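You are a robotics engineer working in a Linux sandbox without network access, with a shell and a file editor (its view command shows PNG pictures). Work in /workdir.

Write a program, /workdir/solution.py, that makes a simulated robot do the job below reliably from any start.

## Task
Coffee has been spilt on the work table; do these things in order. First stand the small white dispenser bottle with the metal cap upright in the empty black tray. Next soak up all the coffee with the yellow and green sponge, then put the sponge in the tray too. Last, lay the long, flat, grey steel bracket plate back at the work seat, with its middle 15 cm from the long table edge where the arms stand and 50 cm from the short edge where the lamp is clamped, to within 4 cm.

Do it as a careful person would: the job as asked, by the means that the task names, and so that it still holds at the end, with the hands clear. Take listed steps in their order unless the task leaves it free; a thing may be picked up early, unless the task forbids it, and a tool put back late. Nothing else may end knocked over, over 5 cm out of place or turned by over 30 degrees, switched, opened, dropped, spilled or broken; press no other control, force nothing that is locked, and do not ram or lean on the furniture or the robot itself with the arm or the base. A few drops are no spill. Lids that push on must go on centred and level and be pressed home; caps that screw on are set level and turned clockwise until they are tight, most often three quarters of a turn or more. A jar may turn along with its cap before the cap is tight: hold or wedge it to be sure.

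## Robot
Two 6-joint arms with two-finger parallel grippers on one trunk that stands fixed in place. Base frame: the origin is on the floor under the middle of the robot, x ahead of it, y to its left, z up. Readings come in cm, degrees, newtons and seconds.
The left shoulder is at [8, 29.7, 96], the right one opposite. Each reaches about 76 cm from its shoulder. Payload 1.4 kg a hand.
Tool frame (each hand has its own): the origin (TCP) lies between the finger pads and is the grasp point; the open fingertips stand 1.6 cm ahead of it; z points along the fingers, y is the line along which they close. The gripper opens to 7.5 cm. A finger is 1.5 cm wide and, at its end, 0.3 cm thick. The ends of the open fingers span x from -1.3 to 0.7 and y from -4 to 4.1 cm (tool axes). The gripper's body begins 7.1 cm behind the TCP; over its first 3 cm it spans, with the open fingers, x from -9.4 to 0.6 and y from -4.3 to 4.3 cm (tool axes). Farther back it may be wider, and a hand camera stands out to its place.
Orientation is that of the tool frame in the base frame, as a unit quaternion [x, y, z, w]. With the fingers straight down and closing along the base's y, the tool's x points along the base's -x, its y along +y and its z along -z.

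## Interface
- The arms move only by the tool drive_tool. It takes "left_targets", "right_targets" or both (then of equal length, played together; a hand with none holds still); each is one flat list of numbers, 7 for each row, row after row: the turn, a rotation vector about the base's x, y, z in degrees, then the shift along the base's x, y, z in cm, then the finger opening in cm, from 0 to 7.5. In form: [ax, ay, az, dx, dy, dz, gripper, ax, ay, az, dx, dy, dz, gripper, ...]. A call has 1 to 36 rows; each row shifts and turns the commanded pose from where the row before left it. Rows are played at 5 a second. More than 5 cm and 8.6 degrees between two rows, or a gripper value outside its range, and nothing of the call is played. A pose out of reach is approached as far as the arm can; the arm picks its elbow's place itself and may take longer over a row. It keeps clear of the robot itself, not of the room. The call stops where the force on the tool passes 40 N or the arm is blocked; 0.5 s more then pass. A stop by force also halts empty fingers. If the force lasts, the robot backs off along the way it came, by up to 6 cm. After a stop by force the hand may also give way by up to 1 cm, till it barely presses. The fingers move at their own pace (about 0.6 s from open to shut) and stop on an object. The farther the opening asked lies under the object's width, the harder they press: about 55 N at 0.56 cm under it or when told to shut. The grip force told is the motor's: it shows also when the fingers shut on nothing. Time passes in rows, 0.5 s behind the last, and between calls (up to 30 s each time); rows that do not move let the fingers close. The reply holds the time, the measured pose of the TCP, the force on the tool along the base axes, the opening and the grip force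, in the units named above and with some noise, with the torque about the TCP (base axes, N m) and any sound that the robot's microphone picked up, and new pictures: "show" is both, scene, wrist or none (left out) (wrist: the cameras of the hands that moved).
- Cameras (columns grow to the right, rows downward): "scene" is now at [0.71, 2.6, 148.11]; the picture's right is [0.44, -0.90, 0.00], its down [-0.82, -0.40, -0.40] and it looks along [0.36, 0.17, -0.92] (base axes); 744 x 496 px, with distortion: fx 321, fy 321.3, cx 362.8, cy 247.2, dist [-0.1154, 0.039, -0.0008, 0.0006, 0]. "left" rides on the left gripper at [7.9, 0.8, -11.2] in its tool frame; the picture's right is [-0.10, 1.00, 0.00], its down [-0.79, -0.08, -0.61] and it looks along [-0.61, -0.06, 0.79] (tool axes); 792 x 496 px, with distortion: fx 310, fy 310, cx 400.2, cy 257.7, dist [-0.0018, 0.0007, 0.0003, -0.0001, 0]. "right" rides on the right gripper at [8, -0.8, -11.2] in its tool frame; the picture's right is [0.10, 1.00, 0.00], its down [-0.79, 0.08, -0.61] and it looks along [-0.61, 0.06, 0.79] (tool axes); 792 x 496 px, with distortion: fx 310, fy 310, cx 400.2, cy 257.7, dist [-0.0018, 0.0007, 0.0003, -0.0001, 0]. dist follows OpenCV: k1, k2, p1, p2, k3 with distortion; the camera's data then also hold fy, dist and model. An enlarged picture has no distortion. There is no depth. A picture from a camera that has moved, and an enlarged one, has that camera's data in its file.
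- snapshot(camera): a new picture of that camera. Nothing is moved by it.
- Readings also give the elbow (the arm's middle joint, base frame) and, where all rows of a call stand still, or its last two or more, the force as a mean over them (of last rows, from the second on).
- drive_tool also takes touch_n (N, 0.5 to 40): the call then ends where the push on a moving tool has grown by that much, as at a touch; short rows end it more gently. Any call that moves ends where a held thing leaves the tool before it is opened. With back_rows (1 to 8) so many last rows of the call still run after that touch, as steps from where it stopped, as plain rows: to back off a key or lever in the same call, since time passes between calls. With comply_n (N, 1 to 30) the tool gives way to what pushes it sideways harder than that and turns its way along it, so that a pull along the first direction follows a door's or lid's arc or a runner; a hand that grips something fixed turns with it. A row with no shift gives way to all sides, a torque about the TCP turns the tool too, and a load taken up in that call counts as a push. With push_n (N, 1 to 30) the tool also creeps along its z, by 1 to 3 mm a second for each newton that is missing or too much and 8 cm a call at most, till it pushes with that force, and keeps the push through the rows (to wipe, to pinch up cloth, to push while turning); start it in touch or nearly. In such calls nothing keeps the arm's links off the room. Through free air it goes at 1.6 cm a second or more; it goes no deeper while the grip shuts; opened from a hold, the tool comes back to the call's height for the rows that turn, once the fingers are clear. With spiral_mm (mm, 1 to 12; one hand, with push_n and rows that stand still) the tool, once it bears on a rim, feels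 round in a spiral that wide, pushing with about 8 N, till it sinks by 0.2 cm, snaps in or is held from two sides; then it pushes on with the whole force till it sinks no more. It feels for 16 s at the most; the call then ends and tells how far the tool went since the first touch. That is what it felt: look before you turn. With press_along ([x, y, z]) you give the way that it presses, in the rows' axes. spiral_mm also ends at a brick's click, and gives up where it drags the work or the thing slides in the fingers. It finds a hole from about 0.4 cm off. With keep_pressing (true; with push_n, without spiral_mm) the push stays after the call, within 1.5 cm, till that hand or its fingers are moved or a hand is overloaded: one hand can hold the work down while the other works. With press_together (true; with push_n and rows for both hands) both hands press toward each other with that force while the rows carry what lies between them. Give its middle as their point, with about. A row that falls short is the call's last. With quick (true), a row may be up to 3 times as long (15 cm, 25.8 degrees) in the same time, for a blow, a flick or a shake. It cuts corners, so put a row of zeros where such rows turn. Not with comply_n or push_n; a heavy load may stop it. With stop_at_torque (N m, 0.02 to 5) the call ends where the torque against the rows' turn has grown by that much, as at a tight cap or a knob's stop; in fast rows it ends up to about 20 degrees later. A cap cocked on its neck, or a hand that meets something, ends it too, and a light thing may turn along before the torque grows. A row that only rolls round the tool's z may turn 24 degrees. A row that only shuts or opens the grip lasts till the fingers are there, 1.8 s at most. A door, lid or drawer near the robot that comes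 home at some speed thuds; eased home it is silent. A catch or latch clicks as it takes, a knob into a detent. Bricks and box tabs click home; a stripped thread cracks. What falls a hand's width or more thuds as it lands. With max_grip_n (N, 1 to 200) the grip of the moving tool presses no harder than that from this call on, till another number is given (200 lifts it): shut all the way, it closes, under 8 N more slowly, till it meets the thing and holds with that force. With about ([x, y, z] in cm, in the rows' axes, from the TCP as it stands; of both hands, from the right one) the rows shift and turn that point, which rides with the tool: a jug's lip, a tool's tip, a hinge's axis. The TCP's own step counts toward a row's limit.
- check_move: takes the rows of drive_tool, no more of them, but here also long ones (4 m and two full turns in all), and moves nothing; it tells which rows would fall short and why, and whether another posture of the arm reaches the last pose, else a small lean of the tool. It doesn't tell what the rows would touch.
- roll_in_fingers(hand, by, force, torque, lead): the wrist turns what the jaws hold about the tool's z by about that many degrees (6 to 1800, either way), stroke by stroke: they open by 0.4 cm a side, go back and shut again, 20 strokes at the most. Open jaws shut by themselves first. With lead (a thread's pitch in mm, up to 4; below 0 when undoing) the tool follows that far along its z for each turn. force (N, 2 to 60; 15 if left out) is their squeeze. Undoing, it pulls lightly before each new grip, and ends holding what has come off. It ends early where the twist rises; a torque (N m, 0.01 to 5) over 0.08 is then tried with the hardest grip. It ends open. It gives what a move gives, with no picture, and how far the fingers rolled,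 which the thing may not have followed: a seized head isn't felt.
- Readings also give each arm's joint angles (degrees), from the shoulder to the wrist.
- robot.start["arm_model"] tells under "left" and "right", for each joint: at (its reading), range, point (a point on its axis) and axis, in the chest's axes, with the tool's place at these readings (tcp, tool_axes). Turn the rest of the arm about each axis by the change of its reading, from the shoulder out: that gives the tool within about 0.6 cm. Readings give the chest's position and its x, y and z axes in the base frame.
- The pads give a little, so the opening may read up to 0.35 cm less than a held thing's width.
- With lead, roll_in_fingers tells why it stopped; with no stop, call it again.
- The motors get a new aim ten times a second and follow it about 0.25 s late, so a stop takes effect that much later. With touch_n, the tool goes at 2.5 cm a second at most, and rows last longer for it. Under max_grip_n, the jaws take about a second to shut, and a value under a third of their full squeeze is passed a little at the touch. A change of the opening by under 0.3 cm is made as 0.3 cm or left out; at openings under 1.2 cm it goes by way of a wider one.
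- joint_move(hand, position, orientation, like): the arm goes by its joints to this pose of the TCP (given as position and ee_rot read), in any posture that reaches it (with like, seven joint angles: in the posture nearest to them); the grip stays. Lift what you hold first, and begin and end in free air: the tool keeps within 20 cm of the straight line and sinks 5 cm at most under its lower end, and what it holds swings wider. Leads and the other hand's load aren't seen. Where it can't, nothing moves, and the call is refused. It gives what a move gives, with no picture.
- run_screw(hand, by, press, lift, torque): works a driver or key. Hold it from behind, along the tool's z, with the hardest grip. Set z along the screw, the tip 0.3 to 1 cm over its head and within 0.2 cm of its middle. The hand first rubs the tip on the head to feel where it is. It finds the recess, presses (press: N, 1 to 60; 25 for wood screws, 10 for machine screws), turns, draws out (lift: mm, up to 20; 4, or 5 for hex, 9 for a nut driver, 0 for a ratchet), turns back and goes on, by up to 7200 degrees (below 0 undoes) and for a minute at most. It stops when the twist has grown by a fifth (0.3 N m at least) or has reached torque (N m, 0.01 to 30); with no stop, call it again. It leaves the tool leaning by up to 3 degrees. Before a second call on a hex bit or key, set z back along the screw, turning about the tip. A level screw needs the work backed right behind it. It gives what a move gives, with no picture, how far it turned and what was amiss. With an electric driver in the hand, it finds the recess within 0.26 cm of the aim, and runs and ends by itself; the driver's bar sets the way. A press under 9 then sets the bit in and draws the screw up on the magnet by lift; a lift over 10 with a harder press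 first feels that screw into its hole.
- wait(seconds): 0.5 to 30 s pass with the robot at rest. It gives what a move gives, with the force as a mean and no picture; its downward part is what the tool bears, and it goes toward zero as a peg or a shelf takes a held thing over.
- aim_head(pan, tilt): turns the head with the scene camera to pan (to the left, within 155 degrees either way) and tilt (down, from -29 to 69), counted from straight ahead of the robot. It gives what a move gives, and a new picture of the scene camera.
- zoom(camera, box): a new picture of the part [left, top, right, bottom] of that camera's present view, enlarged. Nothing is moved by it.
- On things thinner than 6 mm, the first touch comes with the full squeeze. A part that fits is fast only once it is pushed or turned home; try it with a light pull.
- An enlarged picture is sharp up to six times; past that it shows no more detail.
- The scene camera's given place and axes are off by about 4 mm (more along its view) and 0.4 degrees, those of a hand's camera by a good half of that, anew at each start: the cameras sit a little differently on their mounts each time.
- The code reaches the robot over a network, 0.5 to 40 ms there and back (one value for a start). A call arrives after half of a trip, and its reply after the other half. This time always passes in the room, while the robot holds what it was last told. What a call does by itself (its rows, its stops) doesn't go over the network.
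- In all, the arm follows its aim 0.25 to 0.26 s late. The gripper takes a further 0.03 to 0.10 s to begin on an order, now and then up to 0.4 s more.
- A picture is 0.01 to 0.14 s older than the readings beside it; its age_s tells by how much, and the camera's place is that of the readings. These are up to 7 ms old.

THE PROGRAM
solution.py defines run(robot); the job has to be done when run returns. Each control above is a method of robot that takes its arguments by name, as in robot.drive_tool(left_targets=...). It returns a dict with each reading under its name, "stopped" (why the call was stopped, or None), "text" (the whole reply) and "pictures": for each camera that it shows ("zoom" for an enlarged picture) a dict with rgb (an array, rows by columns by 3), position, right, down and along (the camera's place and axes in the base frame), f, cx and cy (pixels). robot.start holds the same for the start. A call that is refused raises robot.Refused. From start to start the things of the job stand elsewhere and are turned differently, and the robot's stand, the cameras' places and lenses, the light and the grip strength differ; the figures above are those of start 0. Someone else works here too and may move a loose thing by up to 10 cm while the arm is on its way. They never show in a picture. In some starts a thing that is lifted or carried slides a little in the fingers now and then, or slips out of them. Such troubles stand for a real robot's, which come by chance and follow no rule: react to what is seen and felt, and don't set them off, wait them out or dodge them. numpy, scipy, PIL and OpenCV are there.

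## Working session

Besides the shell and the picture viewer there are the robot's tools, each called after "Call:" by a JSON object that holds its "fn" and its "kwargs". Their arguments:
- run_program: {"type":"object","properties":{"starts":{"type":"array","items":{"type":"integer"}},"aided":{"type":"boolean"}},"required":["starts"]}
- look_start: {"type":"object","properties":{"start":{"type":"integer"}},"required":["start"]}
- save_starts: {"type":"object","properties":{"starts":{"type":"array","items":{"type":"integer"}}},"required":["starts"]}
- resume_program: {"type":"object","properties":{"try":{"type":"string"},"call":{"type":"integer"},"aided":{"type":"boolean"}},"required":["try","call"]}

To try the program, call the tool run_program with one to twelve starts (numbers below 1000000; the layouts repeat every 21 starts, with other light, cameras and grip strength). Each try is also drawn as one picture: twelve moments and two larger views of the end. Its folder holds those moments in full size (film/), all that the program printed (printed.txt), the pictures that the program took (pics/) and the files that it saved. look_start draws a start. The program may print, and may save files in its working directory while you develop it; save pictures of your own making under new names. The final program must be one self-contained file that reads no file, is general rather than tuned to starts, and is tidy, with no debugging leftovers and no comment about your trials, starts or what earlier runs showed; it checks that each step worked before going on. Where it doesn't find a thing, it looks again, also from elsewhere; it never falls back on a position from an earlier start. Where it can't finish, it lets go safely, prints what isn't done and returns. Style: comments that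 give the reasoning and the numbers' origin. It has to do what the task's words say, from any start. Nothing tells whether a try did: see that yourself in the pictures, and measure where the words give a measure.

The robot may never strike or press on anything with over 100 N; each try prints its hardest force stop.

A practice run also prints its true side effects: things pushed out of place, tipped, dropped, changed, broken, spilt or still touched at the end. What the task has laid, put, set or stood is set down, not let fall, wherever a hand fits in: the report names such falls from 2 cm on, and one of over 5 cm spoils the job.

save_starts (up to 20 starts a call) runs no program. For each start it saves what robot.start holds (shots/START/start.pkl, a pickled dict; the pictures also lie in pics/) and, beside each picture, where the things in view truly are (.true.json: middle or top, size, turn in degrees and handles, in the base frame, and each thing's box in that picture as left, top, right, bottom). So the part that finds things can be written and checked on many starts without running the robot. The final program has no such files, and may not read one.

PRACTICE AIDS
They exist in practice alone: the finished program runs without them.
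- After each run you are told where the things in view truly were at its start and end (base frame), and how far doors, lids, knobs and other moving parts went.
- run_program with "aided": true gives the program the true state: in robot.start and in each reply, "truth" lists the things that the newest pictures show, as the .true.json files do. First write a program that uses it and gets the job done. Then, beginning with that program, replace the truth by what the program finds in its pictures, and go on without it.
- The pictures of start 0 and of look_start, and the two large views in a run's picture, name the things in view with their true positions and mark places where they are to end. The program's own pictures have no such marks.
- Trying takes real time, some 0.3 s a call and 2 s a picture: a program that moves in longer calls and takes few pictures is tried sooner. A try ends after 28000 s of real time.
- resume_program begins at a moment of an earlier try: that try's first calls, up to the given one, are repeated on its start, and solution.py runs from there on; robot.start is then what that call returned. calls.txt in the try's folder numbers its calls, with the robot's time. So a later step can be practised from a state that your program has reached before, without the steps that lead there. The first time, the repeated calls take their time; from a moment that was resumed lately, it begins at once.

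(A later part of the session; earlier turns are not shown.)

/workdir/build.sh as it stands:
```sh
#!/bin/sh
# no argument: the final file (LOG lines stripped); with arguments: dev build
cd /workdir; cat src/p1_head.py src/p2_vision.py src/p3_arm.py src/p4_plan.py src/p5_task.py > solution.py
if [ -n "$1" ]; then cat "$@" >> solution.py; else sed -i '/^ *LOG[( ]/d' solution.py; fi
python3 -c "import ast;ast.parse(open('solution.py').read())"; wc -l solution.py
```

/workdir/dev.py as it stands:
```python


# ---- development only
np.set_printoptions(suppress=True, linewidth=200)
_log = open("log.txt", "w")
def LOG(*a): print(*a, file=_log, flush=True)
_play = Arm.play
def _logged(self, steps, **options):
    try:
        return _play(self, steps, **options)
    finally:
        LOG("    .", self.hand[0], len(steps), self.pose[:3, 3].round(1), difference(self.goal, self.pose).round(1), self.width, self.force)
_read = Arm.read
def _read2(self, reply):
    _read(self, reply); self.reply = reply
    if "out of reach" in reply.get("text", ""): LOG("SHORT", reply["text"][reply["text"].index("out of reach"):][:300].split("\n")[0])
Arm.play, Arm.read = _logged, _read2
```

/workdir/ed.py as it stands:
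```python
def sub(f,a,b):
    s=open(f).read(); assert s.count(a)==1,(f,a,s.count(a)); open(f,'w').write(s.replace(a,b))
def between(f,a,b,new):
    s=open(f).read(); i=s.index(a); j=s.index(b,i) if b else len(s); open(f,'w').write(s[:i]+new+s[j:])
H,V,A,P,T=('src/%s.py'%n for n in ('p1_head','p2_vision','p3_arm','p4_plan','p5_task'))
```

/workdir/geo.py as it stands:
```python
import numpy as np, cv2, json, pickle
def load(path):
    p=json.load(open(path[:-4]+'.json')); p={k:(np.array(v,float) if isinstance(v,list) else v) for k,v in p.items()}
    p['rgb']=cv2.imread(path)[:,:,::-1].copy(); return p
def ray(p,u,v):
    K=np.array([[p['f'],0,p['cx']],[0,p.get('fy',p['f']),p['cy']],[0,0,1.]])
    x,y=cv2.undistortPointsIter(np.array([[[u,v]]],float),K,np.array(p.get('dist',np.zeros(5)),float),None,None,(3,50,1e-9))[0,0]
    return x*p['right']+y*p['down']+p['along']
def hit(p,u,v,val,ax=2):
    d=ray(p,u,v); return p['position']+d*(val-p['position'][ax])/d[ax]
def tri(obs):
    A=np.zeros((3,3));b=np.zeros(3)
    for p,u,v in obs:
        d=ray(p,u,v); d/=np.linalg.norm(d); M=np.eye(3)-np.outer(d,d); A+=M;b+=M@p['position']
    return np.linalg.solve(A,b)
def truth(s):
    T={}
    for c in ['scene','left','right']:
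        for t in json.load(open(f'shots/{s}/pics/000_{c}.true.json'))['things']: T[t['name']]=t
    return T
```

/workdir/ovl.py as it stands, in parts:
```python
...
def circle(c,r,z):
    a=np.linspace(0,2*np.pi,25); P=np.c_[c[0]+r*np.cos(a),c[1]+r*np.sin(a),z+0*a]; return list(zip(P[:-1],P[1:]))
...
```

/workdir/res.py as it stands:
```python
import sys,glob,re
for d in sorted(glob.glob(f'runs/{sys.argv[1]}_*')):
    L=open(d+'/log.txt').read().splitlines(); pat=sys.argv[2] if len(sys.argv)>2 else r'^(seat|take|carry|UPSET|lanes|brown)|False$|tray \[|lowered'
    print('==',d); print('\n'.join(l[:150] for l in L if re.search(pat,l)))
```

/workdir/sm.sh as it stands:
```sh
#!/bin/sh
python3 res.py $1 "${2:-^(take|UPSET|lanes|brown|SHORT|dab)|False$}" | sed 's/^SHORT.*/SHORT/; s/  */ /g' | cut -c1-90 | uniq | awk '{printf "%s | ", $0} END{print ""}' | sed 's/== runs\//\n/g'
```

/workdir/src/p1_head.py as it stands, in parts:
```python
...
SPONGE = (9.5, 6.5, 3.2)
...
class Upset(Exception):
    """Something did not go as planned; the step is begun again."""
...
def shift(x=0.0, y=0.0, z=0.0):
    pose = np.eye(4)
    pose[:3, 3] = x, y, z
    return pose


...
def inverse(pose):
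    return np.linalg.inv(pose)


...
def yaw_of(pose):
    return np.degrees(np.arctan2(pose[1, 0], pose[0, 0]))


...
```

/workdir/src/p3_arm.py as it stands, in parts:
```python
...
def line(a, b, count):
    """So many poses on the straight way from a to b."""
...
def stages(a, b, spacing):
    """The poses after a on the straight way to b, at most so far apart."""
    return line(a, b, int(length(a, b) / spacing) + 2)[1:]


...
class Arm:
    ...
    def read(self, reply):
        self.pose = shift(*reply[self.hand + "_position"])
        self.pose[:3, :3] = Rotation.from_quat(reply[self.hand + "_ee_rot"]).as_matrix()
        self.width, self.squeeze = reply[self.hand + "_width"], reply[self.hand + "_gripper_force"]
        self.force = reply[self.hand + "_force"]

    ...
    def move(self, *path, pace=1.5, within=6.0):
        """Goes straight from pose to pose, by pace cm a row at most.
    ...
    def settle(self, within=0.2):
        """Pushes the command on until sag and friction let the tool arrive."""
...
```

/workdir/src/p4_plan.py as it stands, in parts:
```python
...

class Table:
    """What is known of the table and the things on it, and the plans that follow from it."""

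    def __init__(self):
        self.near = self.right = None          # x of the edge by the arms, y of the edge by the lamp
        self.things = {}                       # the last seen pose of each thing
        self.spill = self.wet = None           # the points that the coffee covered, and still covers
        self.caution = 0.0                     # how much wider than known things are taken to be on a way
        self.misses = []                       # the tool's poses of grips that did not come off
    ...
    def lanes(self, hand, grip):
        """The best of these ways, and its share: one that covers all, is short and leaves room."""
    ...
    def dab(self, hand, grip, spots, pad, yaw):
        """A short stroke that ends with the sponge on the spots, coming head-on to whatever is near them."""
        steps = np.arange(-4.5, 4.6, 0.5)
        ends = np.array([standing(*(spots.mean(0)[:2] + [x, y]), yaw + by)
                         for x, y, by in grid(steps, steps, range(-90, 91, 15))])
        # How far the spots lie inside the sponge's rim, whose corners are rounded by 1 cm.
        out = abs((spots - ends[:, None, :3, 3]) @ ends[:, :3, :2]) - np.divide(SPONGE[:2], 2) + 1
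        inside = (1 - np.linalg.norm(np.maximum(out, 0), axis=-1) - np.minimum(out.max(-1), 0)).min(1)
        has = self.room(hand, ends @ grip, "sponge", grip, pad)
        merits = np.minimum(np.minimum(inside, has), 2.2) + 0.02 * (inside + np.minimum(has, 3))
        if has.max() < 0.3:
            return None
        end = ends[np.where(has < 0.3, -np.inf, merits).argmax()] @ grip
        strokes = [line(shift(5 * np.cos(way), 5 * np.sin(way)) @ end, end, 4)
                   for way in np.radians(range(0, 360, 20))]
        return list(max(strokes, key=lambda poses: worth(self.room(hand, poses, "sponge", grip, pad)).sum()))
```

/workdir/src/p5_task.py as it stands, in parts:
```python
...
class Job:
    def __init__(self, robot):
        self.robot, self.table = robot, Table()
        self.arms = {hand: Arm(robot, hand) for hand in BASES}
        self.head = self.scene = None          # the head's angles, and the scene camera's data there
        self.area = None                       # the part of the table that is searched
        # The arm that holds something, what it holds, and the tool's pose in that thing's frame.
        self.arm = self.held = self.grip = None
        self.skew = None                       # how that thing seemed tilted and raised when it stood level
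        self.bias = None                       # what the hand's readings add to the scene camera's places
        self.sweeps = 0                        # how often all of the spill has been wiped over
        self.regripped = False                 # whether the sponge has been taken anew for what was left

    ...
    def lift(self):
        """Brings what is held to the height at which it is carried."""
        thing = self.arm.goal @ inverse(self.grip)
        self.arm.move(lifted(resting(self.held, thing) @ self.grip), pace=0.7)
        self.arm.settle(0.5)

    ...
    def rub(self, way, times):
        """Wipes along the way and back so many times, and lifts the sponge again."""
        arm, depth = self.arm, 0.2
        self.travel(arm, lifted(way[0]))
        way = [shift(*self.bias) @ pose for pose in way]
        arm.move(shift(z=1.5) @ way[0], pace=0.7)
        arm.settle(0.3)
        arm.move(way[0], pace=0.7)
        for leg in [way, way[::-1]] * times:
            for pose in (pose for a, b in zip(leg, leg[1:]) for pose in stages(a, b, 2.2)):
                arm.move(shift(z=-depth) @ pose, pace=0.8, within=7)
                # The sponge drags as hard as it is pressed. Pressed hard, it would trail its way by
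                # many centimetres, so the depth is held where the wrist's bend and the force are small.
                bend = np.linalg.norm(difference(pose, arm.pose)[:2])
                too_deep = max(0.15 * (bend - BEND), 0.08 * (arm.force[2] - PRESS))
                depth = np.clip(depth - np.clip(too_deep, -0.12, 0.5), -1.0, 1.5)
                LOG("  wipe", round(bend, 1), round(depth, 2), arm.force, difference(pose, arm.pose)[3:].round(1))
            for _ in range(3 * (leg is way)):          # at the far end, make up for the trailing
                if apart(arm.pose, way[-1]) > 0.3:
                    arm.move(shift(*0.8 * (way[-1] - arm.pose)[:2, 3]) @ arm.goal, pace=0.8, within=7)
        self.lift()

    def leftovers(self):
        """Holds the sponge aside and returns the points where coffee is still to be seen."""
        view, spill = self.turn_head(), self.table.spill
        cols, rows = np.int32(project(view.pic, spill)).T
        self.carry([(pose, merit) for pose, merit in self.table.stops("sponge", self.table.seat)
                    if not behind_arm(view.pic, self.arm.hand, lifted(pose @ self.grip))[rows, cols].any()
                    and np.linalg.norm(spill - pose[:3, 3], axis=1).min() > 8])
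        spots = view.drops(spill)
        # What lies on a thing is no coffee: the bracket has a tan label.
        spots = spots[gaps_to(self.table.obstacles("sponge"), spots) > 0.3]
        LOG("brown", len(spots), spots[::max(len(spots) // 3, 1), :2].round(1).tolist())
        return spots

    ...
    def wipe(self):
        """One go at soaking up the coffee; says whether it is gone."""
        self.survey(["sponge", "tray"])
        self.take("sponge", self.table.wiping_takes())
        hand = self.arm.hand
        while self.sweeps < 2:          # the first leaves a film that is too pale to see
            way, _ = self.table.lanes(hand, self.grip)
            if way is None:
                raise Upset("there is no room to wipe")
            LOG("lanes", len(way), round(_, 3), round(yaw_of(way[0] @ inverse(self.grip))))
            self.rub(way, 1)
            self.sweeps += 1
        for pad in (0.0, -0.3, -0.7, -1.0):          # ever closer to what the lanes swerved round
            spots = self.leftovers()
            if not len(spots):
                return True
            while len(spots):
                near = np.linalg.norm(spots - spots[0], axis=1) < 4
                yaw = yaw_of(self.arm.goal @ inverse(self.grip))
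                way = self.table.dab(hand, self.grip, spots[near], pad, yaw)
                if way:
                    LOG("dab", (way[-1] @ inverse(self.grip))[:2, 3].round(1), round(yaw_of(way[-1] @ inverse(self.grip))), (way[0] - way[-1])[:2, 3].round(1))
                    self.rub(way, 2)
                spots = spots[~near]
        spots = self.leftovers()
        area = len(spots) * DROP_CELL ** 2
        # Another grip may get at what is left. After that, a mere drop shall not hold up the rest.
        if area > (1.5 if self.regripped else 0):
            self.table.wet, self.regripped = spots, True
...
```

View /workdir/v/b.png

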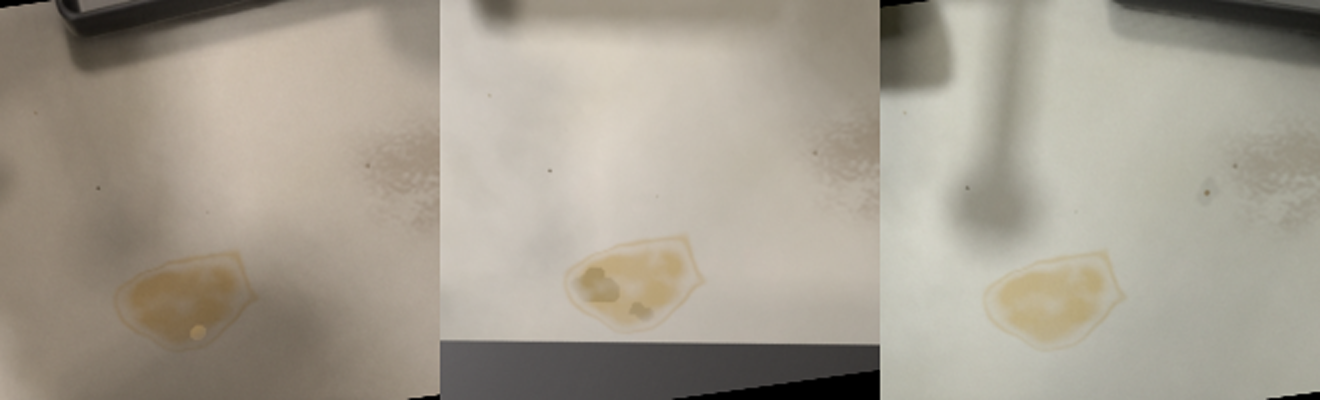

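```bash
cd /workdir && cat > wipeplot.py <<'E'
import re,sys,numpy as np,cv2
from geo import truth
ims=[]
for d in sys.argv[1:]:
    s=int(d.split('start')[-1]); c=np.array(truth(s%21)['stained table front']['top'])+[1.5,1,0]
    L=open(f'runs/{d}/log.txt').read().split('\n'); im=np.full((480,480,3),255,np.uint8); px=lambda x,y:(int(240-(y-c[1])*20),int(240-(x-c[0])*20))
    cv2.ellipse(im,px(c[0]-.5,c[1]),(150,105),0,0,360,(0,80,160),1); last=None
    for a,b in zip(L,L[1:]):
        if b.startswith('  wipe'):
            p=[float(v) for v in re.search(r'\[(.*?)\]',a)[1].split()]; f=eval(re.search(r'\[.*?\]',b)[0])
            if last is not None and np.hypot(p[0]-last[0],p[1]-last[1])<4: cv2.line(im,px(*last[:2]),px(*p[:2]),(200,200,200),1)
            cv2.circle(im,px(*p[:2]),max(int(abs(f[2])),1),(0,140,0) if f[2]>2 else (0,0,255),1); last=p
    cv2.putText(im,d,(3,16),0,.5,0); ims.append(im)
cv2.imwrite('v/b.png',np.hstack(ims))
E
python3 wipeplot.py 027_start218 027_start226 027_start227; grep -E '^(  bias|lanes|  at|tint)' runs/027_start22[67]/log.txt runs/027_start218/log.txt | cut -c10-100; grep '^  wipe' runs/027_start227/log.txt | awk '{print $2,$3,$6}' | head -50 | tr '\n' ';'
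```

```text
start226/log.txt:  at [-0.64  0.11 -2.67 -0.    0.39  0.1 ]
start226/log.txt:  bias [-0.1 -0.4]
start226/log.txt:  at [ 0.15 -0.29  0.05  0.13  0.01  0.12]
start226/log.txt:  bias [-0.5  0.8]
start226/log.txt:lanes 21 0.986 -75
start226/log.txt:lanes 21 0.986 -75
start226/log.txt:tint [0.01 0.18 0.3  0.74]
start226/log.txt:tint [0.01 0.18 0.3  0.36]
start226/log.txt:  at [ 0.12 -0.06  0.17  0.09 -0.37 -0.19]
start226/log.txt:  bias [-0.3 -0.1]
start227/log.txt:  at [ 0.68  1.01  0.34 -0.14  0.02 -0.4 ]
start227/log.txt:  bias [ 0.3 -1. ]
start227/log.txt:  at [-0.45 -0.01  0.29  0.07  0.1  -0.07]
start227/log.txt:  bias [0.3 0. ]
start227/log.txt:lanes 24 0.998 -15
start227/log.txt:lanes 24 0.998 -15
start227/log.txt:tint [0.   0.19 0.26 0.69]
start227/log.txt:  at [ 0.2   0.28 -0.06 -0.18  0.02 -0.47]
start227/log.txt:  bias [ 0.1 -0.7]
start218/log.txt:  at [ 0.57  0.25  1.32 -0.17  0.37  0.08]
start218/log.txt:  bias [ 0.2 -0.3]
start218/log.txt:  at [-0.51  1.84 -0.18  0.12  0.    0.2 ]
start218/log.txt:  bias [0.2 0.3]
start218/log.txt:lanes 27 0.978 15
start218/log.txt:lanes 27 0.978 15
start218/log.txt:tint [0.04 0.23 0.35 0.37]
start218/log.txt:  at [-0.02 -0.04  0.14 -0.25 -0.5  -0.01]
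start218/log.txt:  bias [0.2 0.1]
2.6 0.3 4.3];5.0 0.04 6.2];4.7 -0.16 4.4];2.9 -0.11 1.8];2.2 0.01 1.1];1.4 0.13 2.9];2.2 0.25 4.8];3.4 0.24 6.5];4.7 0.03 4.6];4.2 -0.11 3.5];5.2 -0.4 2.9];3.2 -0.38 -0.2];2.6 -0.28 -0.1];1.8 -0.16 1.8];1.5 -0.04 2.6];1.4 0.08 2.1];3.1 0.11 3.6];3.8 0.03 2.4];2.9 0.09 2.2];2.4 0.21 4.3];3.8 0.14 4.5];2.2 0.26 1.1];3.5 0.23 4.2];1.8 0.35 3.0];1.8 0.47 3.6];1.8 0.31 9.0];4.6 0.12 4.3];3.1 0.15 2.5];2.8 0.23 2.2];2.0 0.35 4.3];3.2 0.36 3.8];2.4 0.48 4.2];2.8 0.56 5.9];5.0 0.3 6.9];4.8 0.08 3.3];3.4 0.07 2.2];3.1 0.09 2.6];4.4 -0.07 3.7];2.1 0.05 1.5];1.7 0.17 2.0];1.6 0.29 2.8];3.8 0.21 4.4];6.2 -0.22 4.1];3.6 -0.27 1.2];1.9 -0.15 2.1];4.4 -0.31 3.6];1.9 -0.19 2.0];1.7 -0.07 3.1];2.1 0.05 2.6];3.5 0.02 3.9];
```

View /workdir/v/b.png

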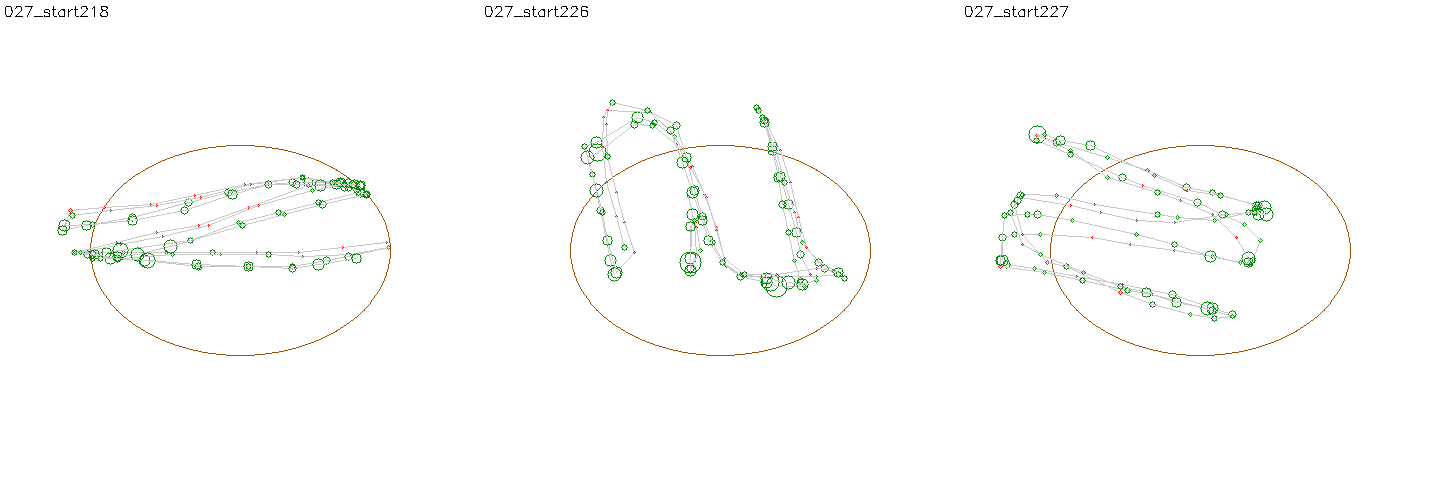

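```bash
cd /workdir && cp -r src v/src_run027 && python3 - <<'E'
from ed import *
sub(P,'''        # How far the spots lie inside the sponge's rim, whose corners are rounded by 1 cm.
        out = abs((spots - ends[:, None, :3, 3]) @ ends[:, :3, :2]) - np.divide(SPONGE[:2], 2) + 1
        inside = (1 - np.linalg.norm(np.maximum(out, 0), axis=-1) - np.minimum(out.max(-1), 0)).min(1)
''','''        inside = under_sponge(ends, spots).min(1)
''')
sub(P,'''class Table:''','''def under_sponge(poses, spots):
    """How far each spot lies inside the sponge's rim at each pose. Its corners are rounded by 1 cm."""
    out = abs((spots - poses[:, None, :3, 3]) @ poses[:, :3, :2]) - np.divide(SPONGE[:2], 2) + 1
    return 1 - np.linalg.norm(np.maximum(out, 0), axis=-1) - np.minimum(out.max(-1), 0)


class Table:''')
sub(T,'''        self.regripped = False ''','''        self.track = []                        # the poses that the sponge has truly had on the table
        self.regripped = False ''')
sub(T,'''                # The sponge drags as hard''','''                self.track.append(shift(*-self.bias) @ arm.pose @ inverse(self.grip))
                # The sponge drags as hard''')
sub(T,'''    def leftovers(self):''','''    def dab(self, spots, pad):
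        """Rubs each group of these spots with short strokes."""
        while len(spots):
            near = np.linalg.norm(spots - spots[0], axis=1) < 4
            yaw = yaw_of(self.arm.goal @ inverse(self.grip))
            way = self.table.dab(self.arm.hand, self.grip, spots[near], pad, yaw)
            if way:
                LOG("dab", near.sum(), spots[near].mean(0)[:2].round(1), (way[-1] @ inverse(self.grip))[:2, 3].round(1), round(yaw_of(way[-1] @ inverse(self.grip))), under_sponge((way[-1] @ inverse(self.grip))[None], spots[near]).min().round(1))
                self.rub(way, 2)
            spots = spots[~near]

    def leftovers(self):''')
between(T,'''        hand = self.arm.hand
        while self.sweeps''','''        spots = self.leftovers()
        area =''','''        while self.sweeps < 2:          # the first leaves a film that is too pale to see
            way, _ = self.table.lanes(self.arm.hand, self.grip)
            if way is None:
                raise Upset("there is no room to wipe")
            LOG("lanes", len(way), round(_, 3), round(yaw_of(way[0] @ inverse(self.grip))))
            self.rub(way, 1)
            self.sweeps += 1
        # Such a film also stays where only the sponge's rim has come, so those spots are dabbed unseen.
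        passes = (under_sponge(np.array(self.track), self.table.wet) > 1).sum(0)
        self.dab(self.table.wet[passes < 2], 0.0)
        for pad in (0.0, -0.3, -0.7, -1.0):          # ever closer to what the lanes swerved round
            spots = self.leftovers()
            if not len(spots):
                return True
            self.dab(spots, pad)
''')
E
./build.sh dev.py; grep -h -B0 -A1 '^  at' runs/027_*/log.txt | grep '^    \.' | awk '{print $(NF-3)}' | tr '\n' ' '
```

```text
1543 solution.py
5.58 4.15 3.56 5.58 3.92 3.59 3.58 5.58 3.91 3.6 5.59 3.99 3.57 5.58 4.12 3.56 5.58 4.1 3.59 5.58 4.13 3.59 5.58 4.17 3.57 5.58 4.02 3.58 5.62 4.13 3.59 5.59 4.12 3.59 5.64 3.94 4.0 3.59 
```

Call:
{"fn": "run_program", "kwargs": {"starts": [239,247,248,246,240,238]}}

```text
start 239: the program ran to its end; ended at 457 s after 429 calls; force stops 0; side effects: none; picture: runs/028_start239/film.png
truly, at the start (base frame, cm): alcohol dispenser middle [55.7, -11.8, 79.6], turned 86.0 degrees; parts tray top [50.4, 10.8, 75.4], turned 103.0 degrees; sponge middle [41.2, 32.9, 76.6]; steel bracket middle [28.8, -14.4, 75.1], turned -31.0 degrees; stained table front top [30.0, 12.0, 75.0], turned -90.0 degrees; black parts tray middle [50.4, 10.8, 76.1], turned 103.0 degrees; lamp switch middle [47.5, -28.5, 78.2], turned to 12.0 degrees (shut -12.0, open 12.0); pliers middle [34.9, 42.8, 75.8], turned -178.0 degrees; keyboard flat lead middle [36.7, 54.7, 77.7], turned to -0.1 degrees (shut -25.0, open 150.0); insulating tape middle [70.0, 23.6, 75.9], turned -90.0 degrees; keyboard flat lead end middle [42.0, 56.5, 78.3], turned to -0.0 degrees (shut -25.0, open 150.0); torch middle [72.0, 11.6, 77.2], turned -90.0 degrees; small screwdriver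 middle [61.1, 55.5, 76.7], turned 84.0 degrees
truly, at the end (base frame, cm): alcohol dispenser middle [48.2, 3.6, 80.0], turned 105.0 degrees; parts tray top [50.4, 10.8, 75.4], turned 103.0 degrees; sponge middle [49.3, 15.7, 77.0]; steel bracket middle [33.6, 15.0, 75.1], turned 19.0 degrees; stained table front top [30.0, 12.0, 75.0], turned -90.0 degrees; keyboard flat lead middle [36.7, 54.7, 77.7], turned to -0.1 degrees (shut -25.0, open 150.0); keyboard flat lead end middle [42.0, 56.5, 78.3], turned to -0.0 degrees (shut -25.0, open 150.0); big flat screwdriver middle [36.3, 71.0, 77.0], turned 65.0 degrees; laptop top case middle [37.1, 69.0, 75.6], turned -90.0 degrees; new laptop keyboard middle [40.2, 69.3, 75.6], turned -90.0 degrees; silicone repair mat middle [45.7, 68.3, 75.4], turned -90.0 degrees; steel pry tool middle [50.4, 65.6, 75.4], turned -92.0 degrees; pliers middle [34.9, 42.8, 75.8], turned -178.0 degrees; black plastic strip middle [52.2, 71.9, 75.7], turned -106.0 degrees; plastic chip middle [54.4, 66.6, 75.3], turned -82.0 degrees; tweezers arm middle [57.0, 60.4, 76.1], turned to -0.0 degrees (shut 0.0, open 3.0)
truly, parts that move: lamp switch turns from -12 (shut) to 12 (open) degrees: 12 at the start, 12 to 12 on the way, 12 at the end; keyboard flat lead turns from -25 (shut) to 150 (open) degrees: -0.1 at the start, -0.1 to -0.1 on the way, -0.1 at the end; keyboard flat lead end turns from -25 (shut) to 150 (open) degrees: -0 at the start, -0 to -0 on the way, -0 at the end; tweezers arm turns from 0 (shut) to 3 (open) degrees: -0 at the start, -0 to -0 on the way, -0 at the end
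Beginning the step again: the left hand has lost its hold
The job is done.

start 247: the program ran to its end; ended at 739 s after 709 calls; force stops 0; side effects: none; picture: runs/028_start247/film.png
truly, at the start (base frame, cm): alcohol dispenser middle [39.9, -14.1, 79.6], turned 167.0 degrees; parts tray top [53.4, 4.0, 75.4], turned -90.0 degrees; sponge middle [33.8, 30.9, 76.6]; steel bracket middle [29.1, -26.0, 75.1], turned 35.0 degrees; stained table front top [25.0, 12.0, 75.0], turned -90.0 degrees; black parts tray middle [53.4, 4.0, 76.1], turned -90.0 degrees; lamp switch middle [42.5, -28.6, 78.2], turned to 12.0 degrees (shut -12.0, open 12.0); pliers middle [29.9, 42.8, 75.8], turned -178.0 degrees; insulating tape middle [68.4, 17.0, 75.9], turned -90.0 degrees; torch middle [70.4, 5.0, 77.2], turned -90.0 degrees
truly, at the end (base frame, cm): alcohol dispenser middle [51.4, -2.4, 80.0], turned -178.0 degrees; parts tray top [53.4, 4.0, 75.4], turned -90.0 degrees; sponge middle [51.7, 7.7, 77.0]; steel bracket middle [30.2, 14.9, 75.1], turned 19.0 degrees; stained table front top [25.0, 12.0, 75.0], turned -90.0 degrees; keyboard flat lead end middle [37.0, 56.4, 78.3], turned to -0.0 degrees (shut -25.0, open 150.0); keyboard flat lead middle [31.7, 54.6, 77.7], turned to -0.1 degrees (shut -25.0, open 150.0); big flat screwdriver middle [31.3, 71.0, 77.0], turned 65.0 degrees; new laptop keyboard middle [35.2, 69.3, 75.6], turned -90.0 degrees; laptop top case middle [32.1, 69.0, 75.6], turned -90.0 degrees; silicone repair mat middle [40.7, 68.3, 75.4], turned -90.0 degrees; steel pry tool middle [45.4, 65.6, 75.4], turned -92.0 degrees; black plastic strip middle [47.2, 71.8, 75.7], turned -106.0 degrees; tweezers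 arm middle [52.0, 60.4, 76.1], turned to -0.0 degrees (shut 0.0, open 3.0); steel tweezers middle [52.0, 59.9, 75.6], turned -94.0 degrees; pliers middle [29.9, 42.8, 75.8], turned -178.0 degrees
truly, parts that move: lamp switch turns from -12 (shut) to 12 (open) degrees: 12 at the start, 12 to 12 on the way, 12 at the end; tweezers arm turns from 0 (shut) to 3 (open) degrees: -0 at the start, -0 to -0 on the way, -0 at the end; keyboard flat lead end turns from -25 (shut) to 150 (open) degrees: -0 at the start, -0 to -0 on the way, -0 at the end; keyboard flat lead turns from -25 (shut) to 150 (open) degrees: -0.1 at the start, -0.1 to -0.1 on the way, -0.1 at the end
Beginning the step again: some coffee is left
Beginning the step again: the bracket is no longer where it was
Beginning the step again: the left hand has lost its hold
The job is done.

start 248: the program ran to its end; ended at 328 s after 311 calls; force stops 0; side effects: none; picture: runs/028_start248/film.png
truly, at the start (base frame, cm): alcohol dispenser middle [51.8, -10.1, 79.6], turned -178.0 degrees; parts tray top [52.0, 7.3, 75.4], turned 171.0 degrees; sponge middle [41.1, 32.1, 76.6]; steel bracket middle [27.7, -0.5, 75.1], turned -38.0 degrees; stained table front top [30.0, 17.0, 75.0], turned -90.0 degrees; lamp switch middle [47.5, -23.6, 78.2], turned to 12.0 degrees (shut -12.0, open 12.0); black parts tray middle [52.0, 7.3, 76.1], turned 171.0 degrees; pliers middle [34.9, 47.8, 75.8], turned -178.0 degrees; keyboard flat lead middle [36.7, 59.6, 77.7], turned to -0.1 degrees (shut -25.0, open 150.0); keyboard flat lead end middle [42.0, 61.4, 78.3], turned to -0.0 degrees (shut -25.0, open 150.0)
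truly, at the end (base frame, cm): alcohol dispenser middle [56.7, 2.7, 80.0], turned -169.0 degrees; parts tray top [52.0, 7.3, 75.4], turned 171.0 degrees; sponge middle [46.8, 8.4, 77.0]; steel bracket middle [33.4, 19.8, 75.1], turned -43.0 degrees; stained table front top [30.0, 17.0, 75.0], turned -90.0 degrees; keyboard flat lead middle [36.7, 59.6, 77.7], turned to -0.1 degrees (shut -25.0, open 150.0); keyboard flat lead end middle [42.0, 61.4, 78.3], turned to -0.0 degrees (shut -25.0, open 150.0); big flat screwdriver middle [36.3, 76.0, 77.0], turned 65.0 degrees; pliers middle [34.9, 47.8, 75.8], turned -178.0 degrees; laptop top case middle [37.1, 74.0, 75.6], turned -90.0 degrees; new laptop keyboard middle [40.2, 74.3, 75.6], turned -90.0 degrees; steel pry tool middle [50.4, 70.6, 75.4], turned -92.0 degrees; silicone repair mat middle [45.7, 73.3, 75.4], turned -90.0 degrees; tweezers arm middle [57.1, 65.4, 76.1], turned to -0.0 degrees (shut 0.0, open 3.0); steel tweezers middle [57.0, 64.9, 75.6], turned -94.0 degrees; plastic chip middle [54.5, 71.6, 75.3], turned -82.0 degrees
truly, parts that move: lamp switch turns from -12 (shut) to 12 (open) degrees: 12 at the start, 12 to 12 on the way, 12 at the end; keyboard flat lead turns from -25 (shut) to 150 (open) degrees: -0.1 at the start, -0.1 to -0.1 on the way, -0.1 at the end; keyboard flat lead end turns from -25 (shut) to 150 (open) degrees: -0 at the start, -0 to -0 on the way, -0 at the end; tweezers arm turns from 0 (shut) to 3 (open) degrees: -0 at the start, -0 to -0 on the way, -0 at the end
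The job is done.

start 246: the program ran to its end; ended at 433 s after 407 calls; force stops 0; side effects: none; picture: runs/028_start246/film.png
truly, at the start (base frame, cm): alcohol dispenser middle [43.3, -13.1, 79.6], turned 13.0 degrees; parts tray top [50.3, 7.4, 75.4], turned -2.0 degrees; sponge middle [37.1, 36.3, 76.6]; steel bracket middle [26.6, -16.8, 75.1], turned -174.0 degrees; stained table front top [30.0, 17.0, 75.0], turned -90.0 degrees; lamp switch middle [47.5, -23.5, 78.2], turned to 12.0 degrees (shut -12.0, open 12.0); pliers middle [34.9, 47.8, 75.8], turned -178.0 degrees; black parts tray middle [50.3, 7.4, 76.1], turned -2.0 degrees; keyboard flat lead middle [36.7, 59.7, 77.7], turned to -0.1 degrees (shut -25.0, open 150.0); keyboard flat lead end middle [42.0, 61.5, 78.3], turned to -0.0 degrees (shut -25.0, open 150.0); insulating tape middle [70.0, 26.1, 75.9], turned -90.0 degrees
truly, at the end (base frame, cm): alcohol dispenser middle [53.6, 7.6, 80.0], turned 89.0 degrees; parts tray top [49.4, 7.5, 75.4], turned -3.0 degrees; sponge middle [44.6, 6.8, 77.0]; steel bracket middle [34.6, 20.4, 75.1], turned 169.0 degrees; stained table front top [30.0, 17.0, 75.0], turned -90.0 degrees; keyboard flat lead middle [36.7, 59.7, 77.7], turned to -0.1 degrees (shut -25.0, open 150.0); keyboard flat lead end middle [42.0, 61.5, 78.3], turned to -0.0 degrees (shut -25.0, open 150.0); big flat screwdriver middle [36.3, 76.0, 77.0], turned 65.0 degrees; laptop top case middle [37.1, 74.0, 75.6], turned -90.0 degrees; pliers middle [34.9, 47.8, 75.8], turned -178.0 degrees; new laptop keyboard middle [40.2, 74.3, 75.6], turned -90.0 degrees; steel pry tool middle [50.4, 70.6, 75.4], turned -92.0 degrees; silicone repair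 mat middle [45.7, 73.3, 75.4], turned -90.0 degrees; tweezers arm middle [57.0, 65.4, 76.1], turned to -0.0 degrees (shut 0.0, open 3.0); plastic chip middle [54.4, 71.6, 75.3], turned -82.0 degrees; steel tweezers middle [57.0, 64.9, 75.6], turned -94.0 degrees
truly, parts that move: lamp switch turns from -12 (shut) to 12 (open) degrees: 12 at the start, 12 to 12 on the way, 12 at the end; keyboard flat lead turns from -25 (shut) to 150 (open) degrees: -0.1 at the start, -0.1 to -0.1 on the way, -0.1 at the end; keyboard flat lead end turns from -25 (shut) to 150 (open) degrees: -0 at the start, -0 to -0 on the way, -0 at the end; tweezers arm turns from 0 (shut) to 3 (open) degrees: -0 at the start, -0 to -0 on the way, -0 at the end; kitchen scale tare button slides from 0 (shut) to 2 (open) mm: -0 at the start, -0 to -0 on the way, -0 at the end
The job is done.

start 240: the program ran to its end; ended at 358 s after 327 calls; force stops 0; side effects: none; picture: runs/028_start240/film.png
truly, at the start (base frame, cm): alcohol dispenser middle [43.4, -15.9, 79.6], turned -83.0 degrees; parts tray top [58.8, 6.5, 75.4], turned 174.0 degrees; sponge middle [46.5, 26.5, 76.6]; steel bracket middle [28.0, -0.5, 75.1], turned -1.0 degrees; stained table front top [35.0, 12.0, 75.0], turned -90.0 degrees; lamp switch middle [52.5, -28.6, 78.2], turned to 12.0 degrees (shut -12.0, open 12.0); pliers middle [39.9, 42.8, 75.8], turned -178.0 degrees; keyboard flat lead middle [41.7, 54.6, 77.7], turned to -0.1 degrees (shut -25.0, open 150.0); black parts tray middle [58.8, 6.5, 76.1], turned 174.0 degrees; keyboard flat lead end middle [47.0, 56.4, 78.3], turned to -0.0 degrees (shut -25.0, open 150.0)
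truly, at the end (base frame, cm): alcohol dispenser middle [62.7, 8.3, 80.0], turned -3.0 degrees; parts tray top [58.8, 6.5, 75.4], turned 174.0 degrees; sponge middle [53.9, 7.2, 77.0]; steel bracket middle [39.1, 14.8, 75.1], turned -2.0 degrees; stained table front top [35.0, 12.0, 75.0], turned -90.0 degrees; keyboard flat lead middle [41.7, 54.6, 77.7], turned to -0.1 degrees (shut -25.0, open 150.0); big flat screwdriver middle [41.3, 71.0, 77.0], turned 65.0 degrees; keyboard flat lead end middle [47.0, 56.4, 78.3], turned to -0.0 degrees (shut -25.0, open 150.0); laptop top case middle [42.1, 69.0, 75.6], turned -90.0 degrees; new laptop keyboard middle [45.2, 69.3, 75.6], turned -90.0 degrees; pliers middle [39.9, 42.8, 75.8], turned -178.0 degrees; silicone repair mat middle [50.7, 68.3, 75.4], turned -90.0 degrees; steel pry tool middle [55.4, 65.6, 75.4], turned -92.0 degrees; black plastic strip middle [57.2, 71.8, 75.7], turned -106.0 degrees; tweezers arm middle [62.0, 60.4, 76.1], turned to -0.0 degrees (shut 0.0, open 3.0); steel tweezers middle [62.0, 59.9, 75.6], turned -94.0 degrees
truly, parts that move: lamp switch turns from -12 (shut) to 12 (open) degrees: 12 at the start, 12 to 12 on the way, 12 at the end; keyboard flat lead turns from -25 (shut) to 150 (open) degrees: -0.1 at the start, -0.1 to -0.1 on the way, -0.1 at the end; keyboard flat lead end turns from -25 (shut) to 150 (open) degrees: -0 at the start, -0 to -0 on the way, -0 at the end; tweezers arm turns from 0 (shut) to 3 (open) degrees: -0 at the start, -0 to -0 on the way, -0 at the end
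The job is done.

start 238: the program ran to its end; ended at 365 s after 352 calls; force stops 0; side effects: none; picture: runs/028_start238/film.png
truly, at the start (base frame, cm): alcohol dispenser middle [46.9, -26.9, 79.6], turned 6.0 degrees; parts tray top [53.7, -4.5, 75.4], turned 97.0 degrees; sponge middle [38.8, 18.5, 76.6]; steel bracket middle [36.5, -6.0, 75.1], turned -148.0 degrees; stained table front top [25.0, 7.0, 75.0], turned -90.0 degrees; lamp switch middle [42.5, -33.6, 78.2], turned to 12.0 degrees (shut -12.0, open 12.0); pliers middle [29.9, 37.8, 75.8], turned -178.0 degrees; black parts tray middle [53.7, -4.5, 76.1], turned 97.0 degrees; insulating tape middle [69.2, 12.0, 75.9], turned -90.0 degrees; keyboard flat lead middle [31.7, 49.6, 77.7], turned to -0.1 degrees (shut -25.0, open 150.0); keyboard flat lead end middle [37.0, 51.4, 78.3], turned to -0.0 degrees (shut -25.0, open 150.0)
truly, at the end (base frame, cm): alcohol dispenser middle [51.5, -12.0, 80.0], turned 102.0 degrees; parts tray top [53.5, -4.4, 75.4], turned 98.0 degrees; sponge middle [52.6, 0.4, 77.0]; steel bracket middle [30.0, 11.6, 75.1], turned -151.0 degrees; stained table front top [25.0, 7.0, 75.0], turned -90.0 degrees; keyboard flat lead end middle [37.0, 51.4, 78.3], turned to -0.0 degrees (shut -25.0, open 150.0); big flat screwdriver middle [31.3, 66.0, 77.0], turned 65.0 degrees; keyboard flat lead middle [31.7, 49.6, 77.7], turned to -0.1 degrees (shut -25.0, open 150.0); new laptop keyboard middle [35.2, 64.3, 75.6], turned -90.0 degrees; laptop top case middle [32.1, 64.0, 75.6], turned -90.0 degrees; silicone repair mat middle [40.7, 63.3, 75.4], turned -90.0 degrees; steel pry tool middle [45.4, 60.6, 75.4], turned -92.0 degrees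; black plastic strip middle [47.2, 66.8, 75.7], turned -106.0 degrees; plastic chip middle [49.5, 61.6, 75.3], turned -82.0 degrees; tweezers arm middle [52.0, 55.4, 76.1], turned to -0.0 degrees (shut 0.0, open 3.0); steel tweezers middle [52.0, 54.9, 75.6], turned -94.0 degrees
truly, parts that move: lamp switch turns from -12 (shut) to 12 (open) degrees: 12 at the start, 12 to 12 on the way, 12 at the end; keyboard flat lead turns from -25 (shut) to 150 (open) degrees: -0.1 at the start, -0.1 to -0.1 on the way, -0.1 at the end; keyboard flat lead end turns from -25 (shut) to 150 (open) degrees: -0 at the start, -0 to -0 on the way, -0 at the end; tweezers arm turns from 0 (shut) to 3 (open) degrees: -0 at the start, -0 to -0 on the way, -0 at the end
The job is done.
```

```bash
cd /workdir; ./sm.sh 028; python3 film.py 028
```

```text
028_start238 | take bottle right 25 | take sponge left 35 | lanes 19 0.954 60 | dab 76 [28.6 3.2] [27.6 3.2] 45 1.6 | brown 0 [] | take bracket left 20 | 
028_start239 | take bottle right 40 | take sponge left 10 | lanes 27 0.996 15 | UPSET the left hand has lost its hold | take sponge left 10 | lanes 27 0.993 15 | brown 0 [] | take bracket left 30 | 
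028_start240 | take bottle left 50 | take sponge left 30 | lanes 21 0.999 135 | brown 0 [] | take bracket left 0 | 
028_start246 | take bottle left 40 | take sponge left 0 | lanes 27 0.94 -15 | dab 59 [35.8 16.2] [32.8 16.7] -15 0.9 | dab 3 [36. 18.3] [36.5 20.8] 45 1.7 | brown 0 [] | take bracket left 20 | 
028_start247 | take bottle right 35 |  sight None False | take sponge left 30 | lanes 21 0.972 -120 | dab 85 [22.3 15.7] [24.3 16.7] -105 0.7 | SHORT | dab 14 [22.7 17.6] [25.2 19.6] -120 1.3 | SHORT | brown 43 [[20.6, 14.1], [20.9, 14.8], [21.4, 14.4], [21.7, 15.1]] | dab 43 [21.2 14.6] [24.7 15.6] -135 0.8 | SHORT | brown 44 [[20.6, 14.1], [20.9, 14.7], [21.2, 15.0], [21.7, 15.0]] | dab 44 [21.1 14.6] [24.6 15.6] -135 0.9 | SHORT | brown 44 [[20.6, 14.1], [20.9, 14.7], [21.2, 15.0], [21.7, 15.0]] | dab 44 [21.1 14.6] [24.6 15.6] -135 0.9 | SHORT | brown 44 [[20.6, 14.1], [20.9, 14.7], [21.2, 15.0], [21.7, 15.0]] | dab 44 [21.1 14.6] [24.6 15.6] -135 0.9 | SHORT | brown 44 [[20.6, 14.1], [20.9, 14.7], [21.2, 15.0], [21.7, 15.0]] | UPSET some coffee is left | take sponge left 40 | dab 44 [21.1 14.6] [23.1 16.1] 67 1.6 | brown 0 [] | take bracket right 20 |  sight -0.19 False | UPSET the bracket is no longer where it was | take bracket left 30 | UPSET the left hand has lost its hold | take bracket left 30 | 
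028_start248 | take bottle right 45 | take sponge left 0 | lanes 24 0.999 0 | brown 0 [] | take bracket left 0 | 
```

View /workdir/v/a.png

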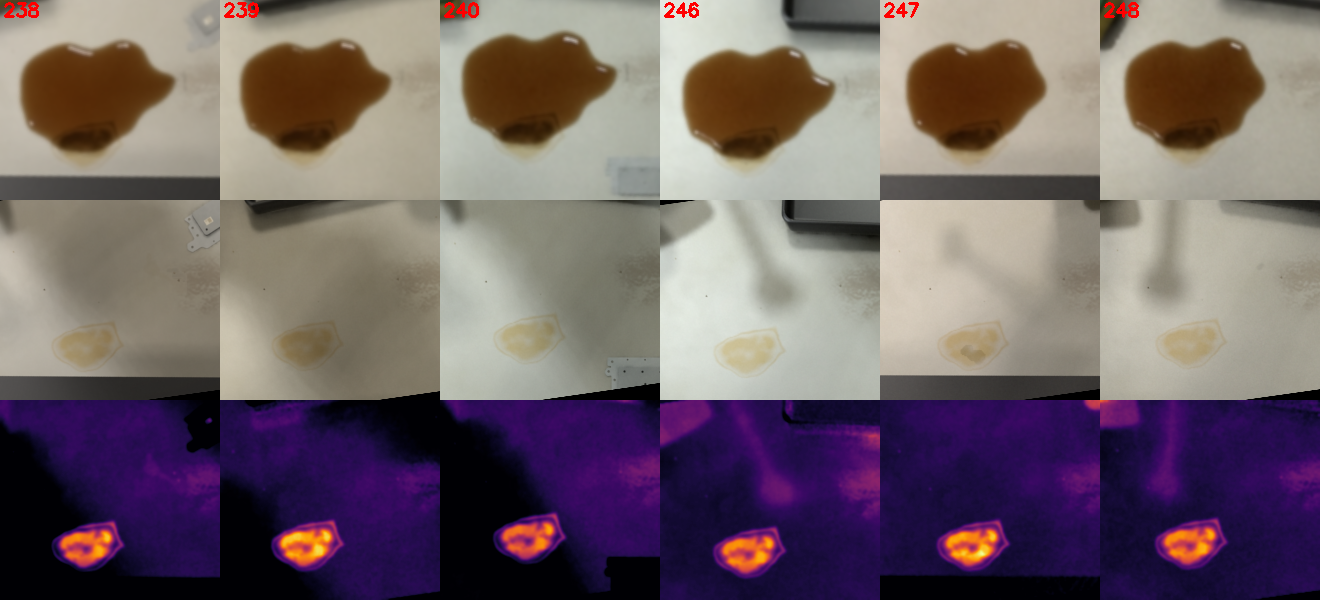

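```bash
cd /workdir && grep SHORT runs/028_start247/log.txt | cut -c1-220 | sort | uniq -c | sort -rn | head -3; awk '/^dab 44/{n++} n==2{print}' runs/028_start247/log.txt | grep -v '^  wipe' | sed -n '1p;8,22p' | cut -c1-110; echo; grep -B8 'UPSET the left' runs/028_start239/log.txt | cut -c1-110; echo;  grep -B9 'UPSET the left' runs/028_start247/log.txt | cut -c1-110
```

```text
     12 SHORT out of reach, approached as far as the arm can: row 1 (row 1: the arm would meet the robot's body; short by 0.6 cm and 0.0 degrees)
      9 SHORT out of reach, approached as far as the arm can: row 1 (row 1: the arm would meet the robot's body; short by 0.7 cm and 0.0 degrees)
      5 SHORT out of reach, approached as far as the arm can: row 1 (row 1: the arm would meet the robot's body; short by 0.8 cm and 0.0 degrees)
dab 44 [21.1 14.6] [24.6 15.6] -135 0.9
    . l 2 [28.  12.5 78.2] [ 0.1 -0.5 -0.2  0.   0.1  0. ] 4.12 [-1.0, -0.9, 0.7]
    . l 3 [28.1 12.4 77. ] [ 0.1 -0.6 -0.1  0.1 -0.   0.4] 4.14 [-2.6, 0.5, 5.3]
    . l 3 [27.9 12.7 76.8] [-1.4 -2.4  0.1  1.2 -0.9  0.4] 4.12 [2.5, -2.6, 4.8]
    . l 3 [27.6 13.  76.9] [-3.4 -4.8 -0.3  2.3 -1.7  0.5] 4.11 [3.1, -3.4, 4.2]
    . l 3 [26.  14.3 76.9] [-2.9 -4.  -0.1  1.9 -1.4  0.1] 4.12 [2.4, -2.9, 1.9]
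SHORT out of reach, approached as far as the arm can: row 1 (row 1: the arm would meet the robot's body; short
    . l 3 [25.8 14.4 76.9] [-3.  -3.7 -0.3  1.7 -1.2  0.2] 4.12 [2.9, -2.2, 1.2]
SHORT out of reach, approached as far as the arm can: row 1 (row 1: the arm would meet the robot's body; short
    . l 3 [25.8 14.4 76.9] [-2.9 -3.7 -0.2  1.7 -1.2  0.2] 4.12 [3.4, -2.6, 1.6]
SHORT out of reach, approached as far as the arm can: row 1 (row 1: the arm would meet the robot's body; short
    . l 3 [25.8 14.4 76.9] [-2.9 -3.7 -0.2  1.7 -1.2  0.2] 4.12 [2.7, -3.1, 1.7]
    . l 3 [25.8 14.3 77.1] [-1.6 -1.6  0.2  0.4 -0.3  0.1] 4.12 [-1.8, 1.2, 2.5]
    . l 3 [26. 14. 77.] [-0.1  0.8  0.6 -0.6  0.4  0.1] 4.12 [-1.9, 3.2, 4.3]
    . l 3 [26.3 13.6 77. ] [ 1.5  3.1  1.  -1.6  1.1  0.2] 4.12 [-3.9, 4.3, 4.7]
    . l 3 [26.2 13.8 76.8] [ 0.4  1.2  0.7 -0.5  0.2  0.1] 4.12 [2.3, -0.1, 4.0]

  wipe 1.0 0.16 [-2.8, 2.6, 1.1] [-0.1  0.6  0.1]
    . l 3 [34.   9.2 76.8] [ 1.1 -0.  -0.1 -0.1  0.6  0.2] 4.13 [-4.2, 5.1, 2.5]
  wipe 1.1 0.28 [-4.2, 5.1, 2.5] [-0.1  0.6  0. ]
    . l 3 [34.6  7.3 76.8] [ 1.1 -0.  -0.1 -0.   0.7  0.3] 4.13 [-4.1, 4.3, 2.9]
  wipe 1.1 0.4 [-4.1, 4.3, 2.9] [-0.   0.7  0. ]
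    . l 1 [34.6  7.4 76.8] [ 1.   0.1 -0.1 -0.1  0.7  0.4] 4.15 [-3.3, 3.3, 2.7]
  wipe 1.1 0.52 [-3.3, 3.3, 2.7] [-0.1  0.7 -0. ]
    . l 3 [34.8  7.7 76.8] [0. 0. 0. 0. 0. 0.] 3.28 [-2.5, 2.8, 1.9]
UPSET the left hand has lost its hold

    . l 1 [ 31.  -16.   77.3] [-0.1  0.  -0.1  0.  -0.   0.2] 6.2 [-0.2, 1.0, 2.5]
    . l 1 [ 30.9 -16.   77. ] [-0.1  0.  -0.1 -0.   0.   0.3] 6.2 [1.2, -2.1, 2.0]
    . l 1 [ 30.8 -15.9  76.5] [ 0.4 -0.1 -0.3 -0.1  0.   0.2] 6.2 [-4.4, 8.7, 3.2]
    . l 1 [ 31.  -15.8  76.5] [ 0.3 -0.1 -0.   0.1  0.1  0.6] 6.2 [-2.1, 2.5, 4.3]
    . l 1 [ 31.  -15.9  76.4] [ 0.   0.4 -0.1  0.   0.1  0.9] 6.2 [-1.7, 1.9, 6.0]
  at [ 0.15 -0.52  0.15  0.32 -0.68  0.06]
    . l 3 [ 31.2 -16.3  76.5] [-0.8 -0.2  0.1  0.2 -0.3  1. ] 3.58 [-2.2, 4.0, 3.4]
  bias [0.3 1.1]
    . l 8 [ 31.  -15.9  78.2] [0. 0. 0. 0. 0. 0.] 1.18 [-1.2, 0.3, 0.5]
UPSET the left hand has lost its hold
```

```bash
cd /workdir && cp -r src v/src_run028 && python3 - <<'E'
from ed import *
between(T,'''        arm.move(shift(z=1.5) @ way[0], pace=0.7)''','''                arm.move(shift(z=-depth)''','''        for leg in [way, way[::-1]] * times:
            # The dragged sponge trails the hand; set down afresh, it gets right to the way's end.
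            arm.move(shift(z=1.5) @ leg[0], pace=0.7)
            arm.settle(0.3)
            for pose in itertools.chain(leg[:1], *(stages(a, b, 2.2) for a, b in zip(leg, leg[1:]))):
''')
between(T,'''            for _ in range(3 * (leg is way)):''','''        self.lift()

    def dab''','')
E
sed -n '/def rub/,/def leftovers/p' src/p5_task.py | grep -v LOG; ./build.sh dev.py; python3 - <<'E'
from geo import truth
print([(s,truth(s)['stained table front']['top'][0]) for s in range(21) if truth(s)['stained table front']['top'][0]<27])
E
```

```text
    def rub(self, way, times):
        """Wipes along the way and back so many times, and lifts the sponge again."""
        arm, depth = self.arm, 0.2
        self.travel(arm, lifted(way[0]))
        way = [shift(*self.bias) @ pose for pose in way]
        for leg in [way, way[::-1]] * times:
            # The dragged sponge trails the hand; set down afresh, it gets right to the way's end.
            arm.move(shift(z=1.5) @ leg[0], pace=0.7)
            arm.settle(0.3)
            for pose in itertools.chain(leg[:1], *(stages(a, b, 2.2) for a, b in zip(leg, leg[1:]))):
                arm.move(shift(z=-depth) @ pose, pace=0.8, within=7)
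                self.track.append(shift(*-self.bias) @ arm.pose @ inverse(self.grip))
                # The sponge drags as hard as it is pressed. Pressed hard, it would trail its way by
                # many centimetres, so the depth is held where the wrist's bend and the force are small.
                bend = np.linalg.norm(difference(pose, arm.pose)[:2])
                too_deep = max(0.15 * (bend - BEND), 0.08 * (arm.force[2] - PRESS))
                depth = np.clip(depth - np.clip(too_deep, -0.12, 0.5), -1.0, 1.5)
        self.lift()

    def dab(self, spots, pad):
        """Rubs each group of these spots with short strokes."""
        while len(spots):
            near = np.linalg.norm(spots - spots[0], axis=1) < 4
            yaw = yaw_of(self.arm.goal @ inverse(self.grip))
            way = self.table.dab(self.arm.hand, self.grip, spots[near], pad, yaw)
            if way:
                self.rub(way, 2)
            spots = spots[~near]

    def leftovers(self):
1540 solution.py
[(3, 25.0), (5, 25.0), (7, 25.0), (16, 25.0)]
```

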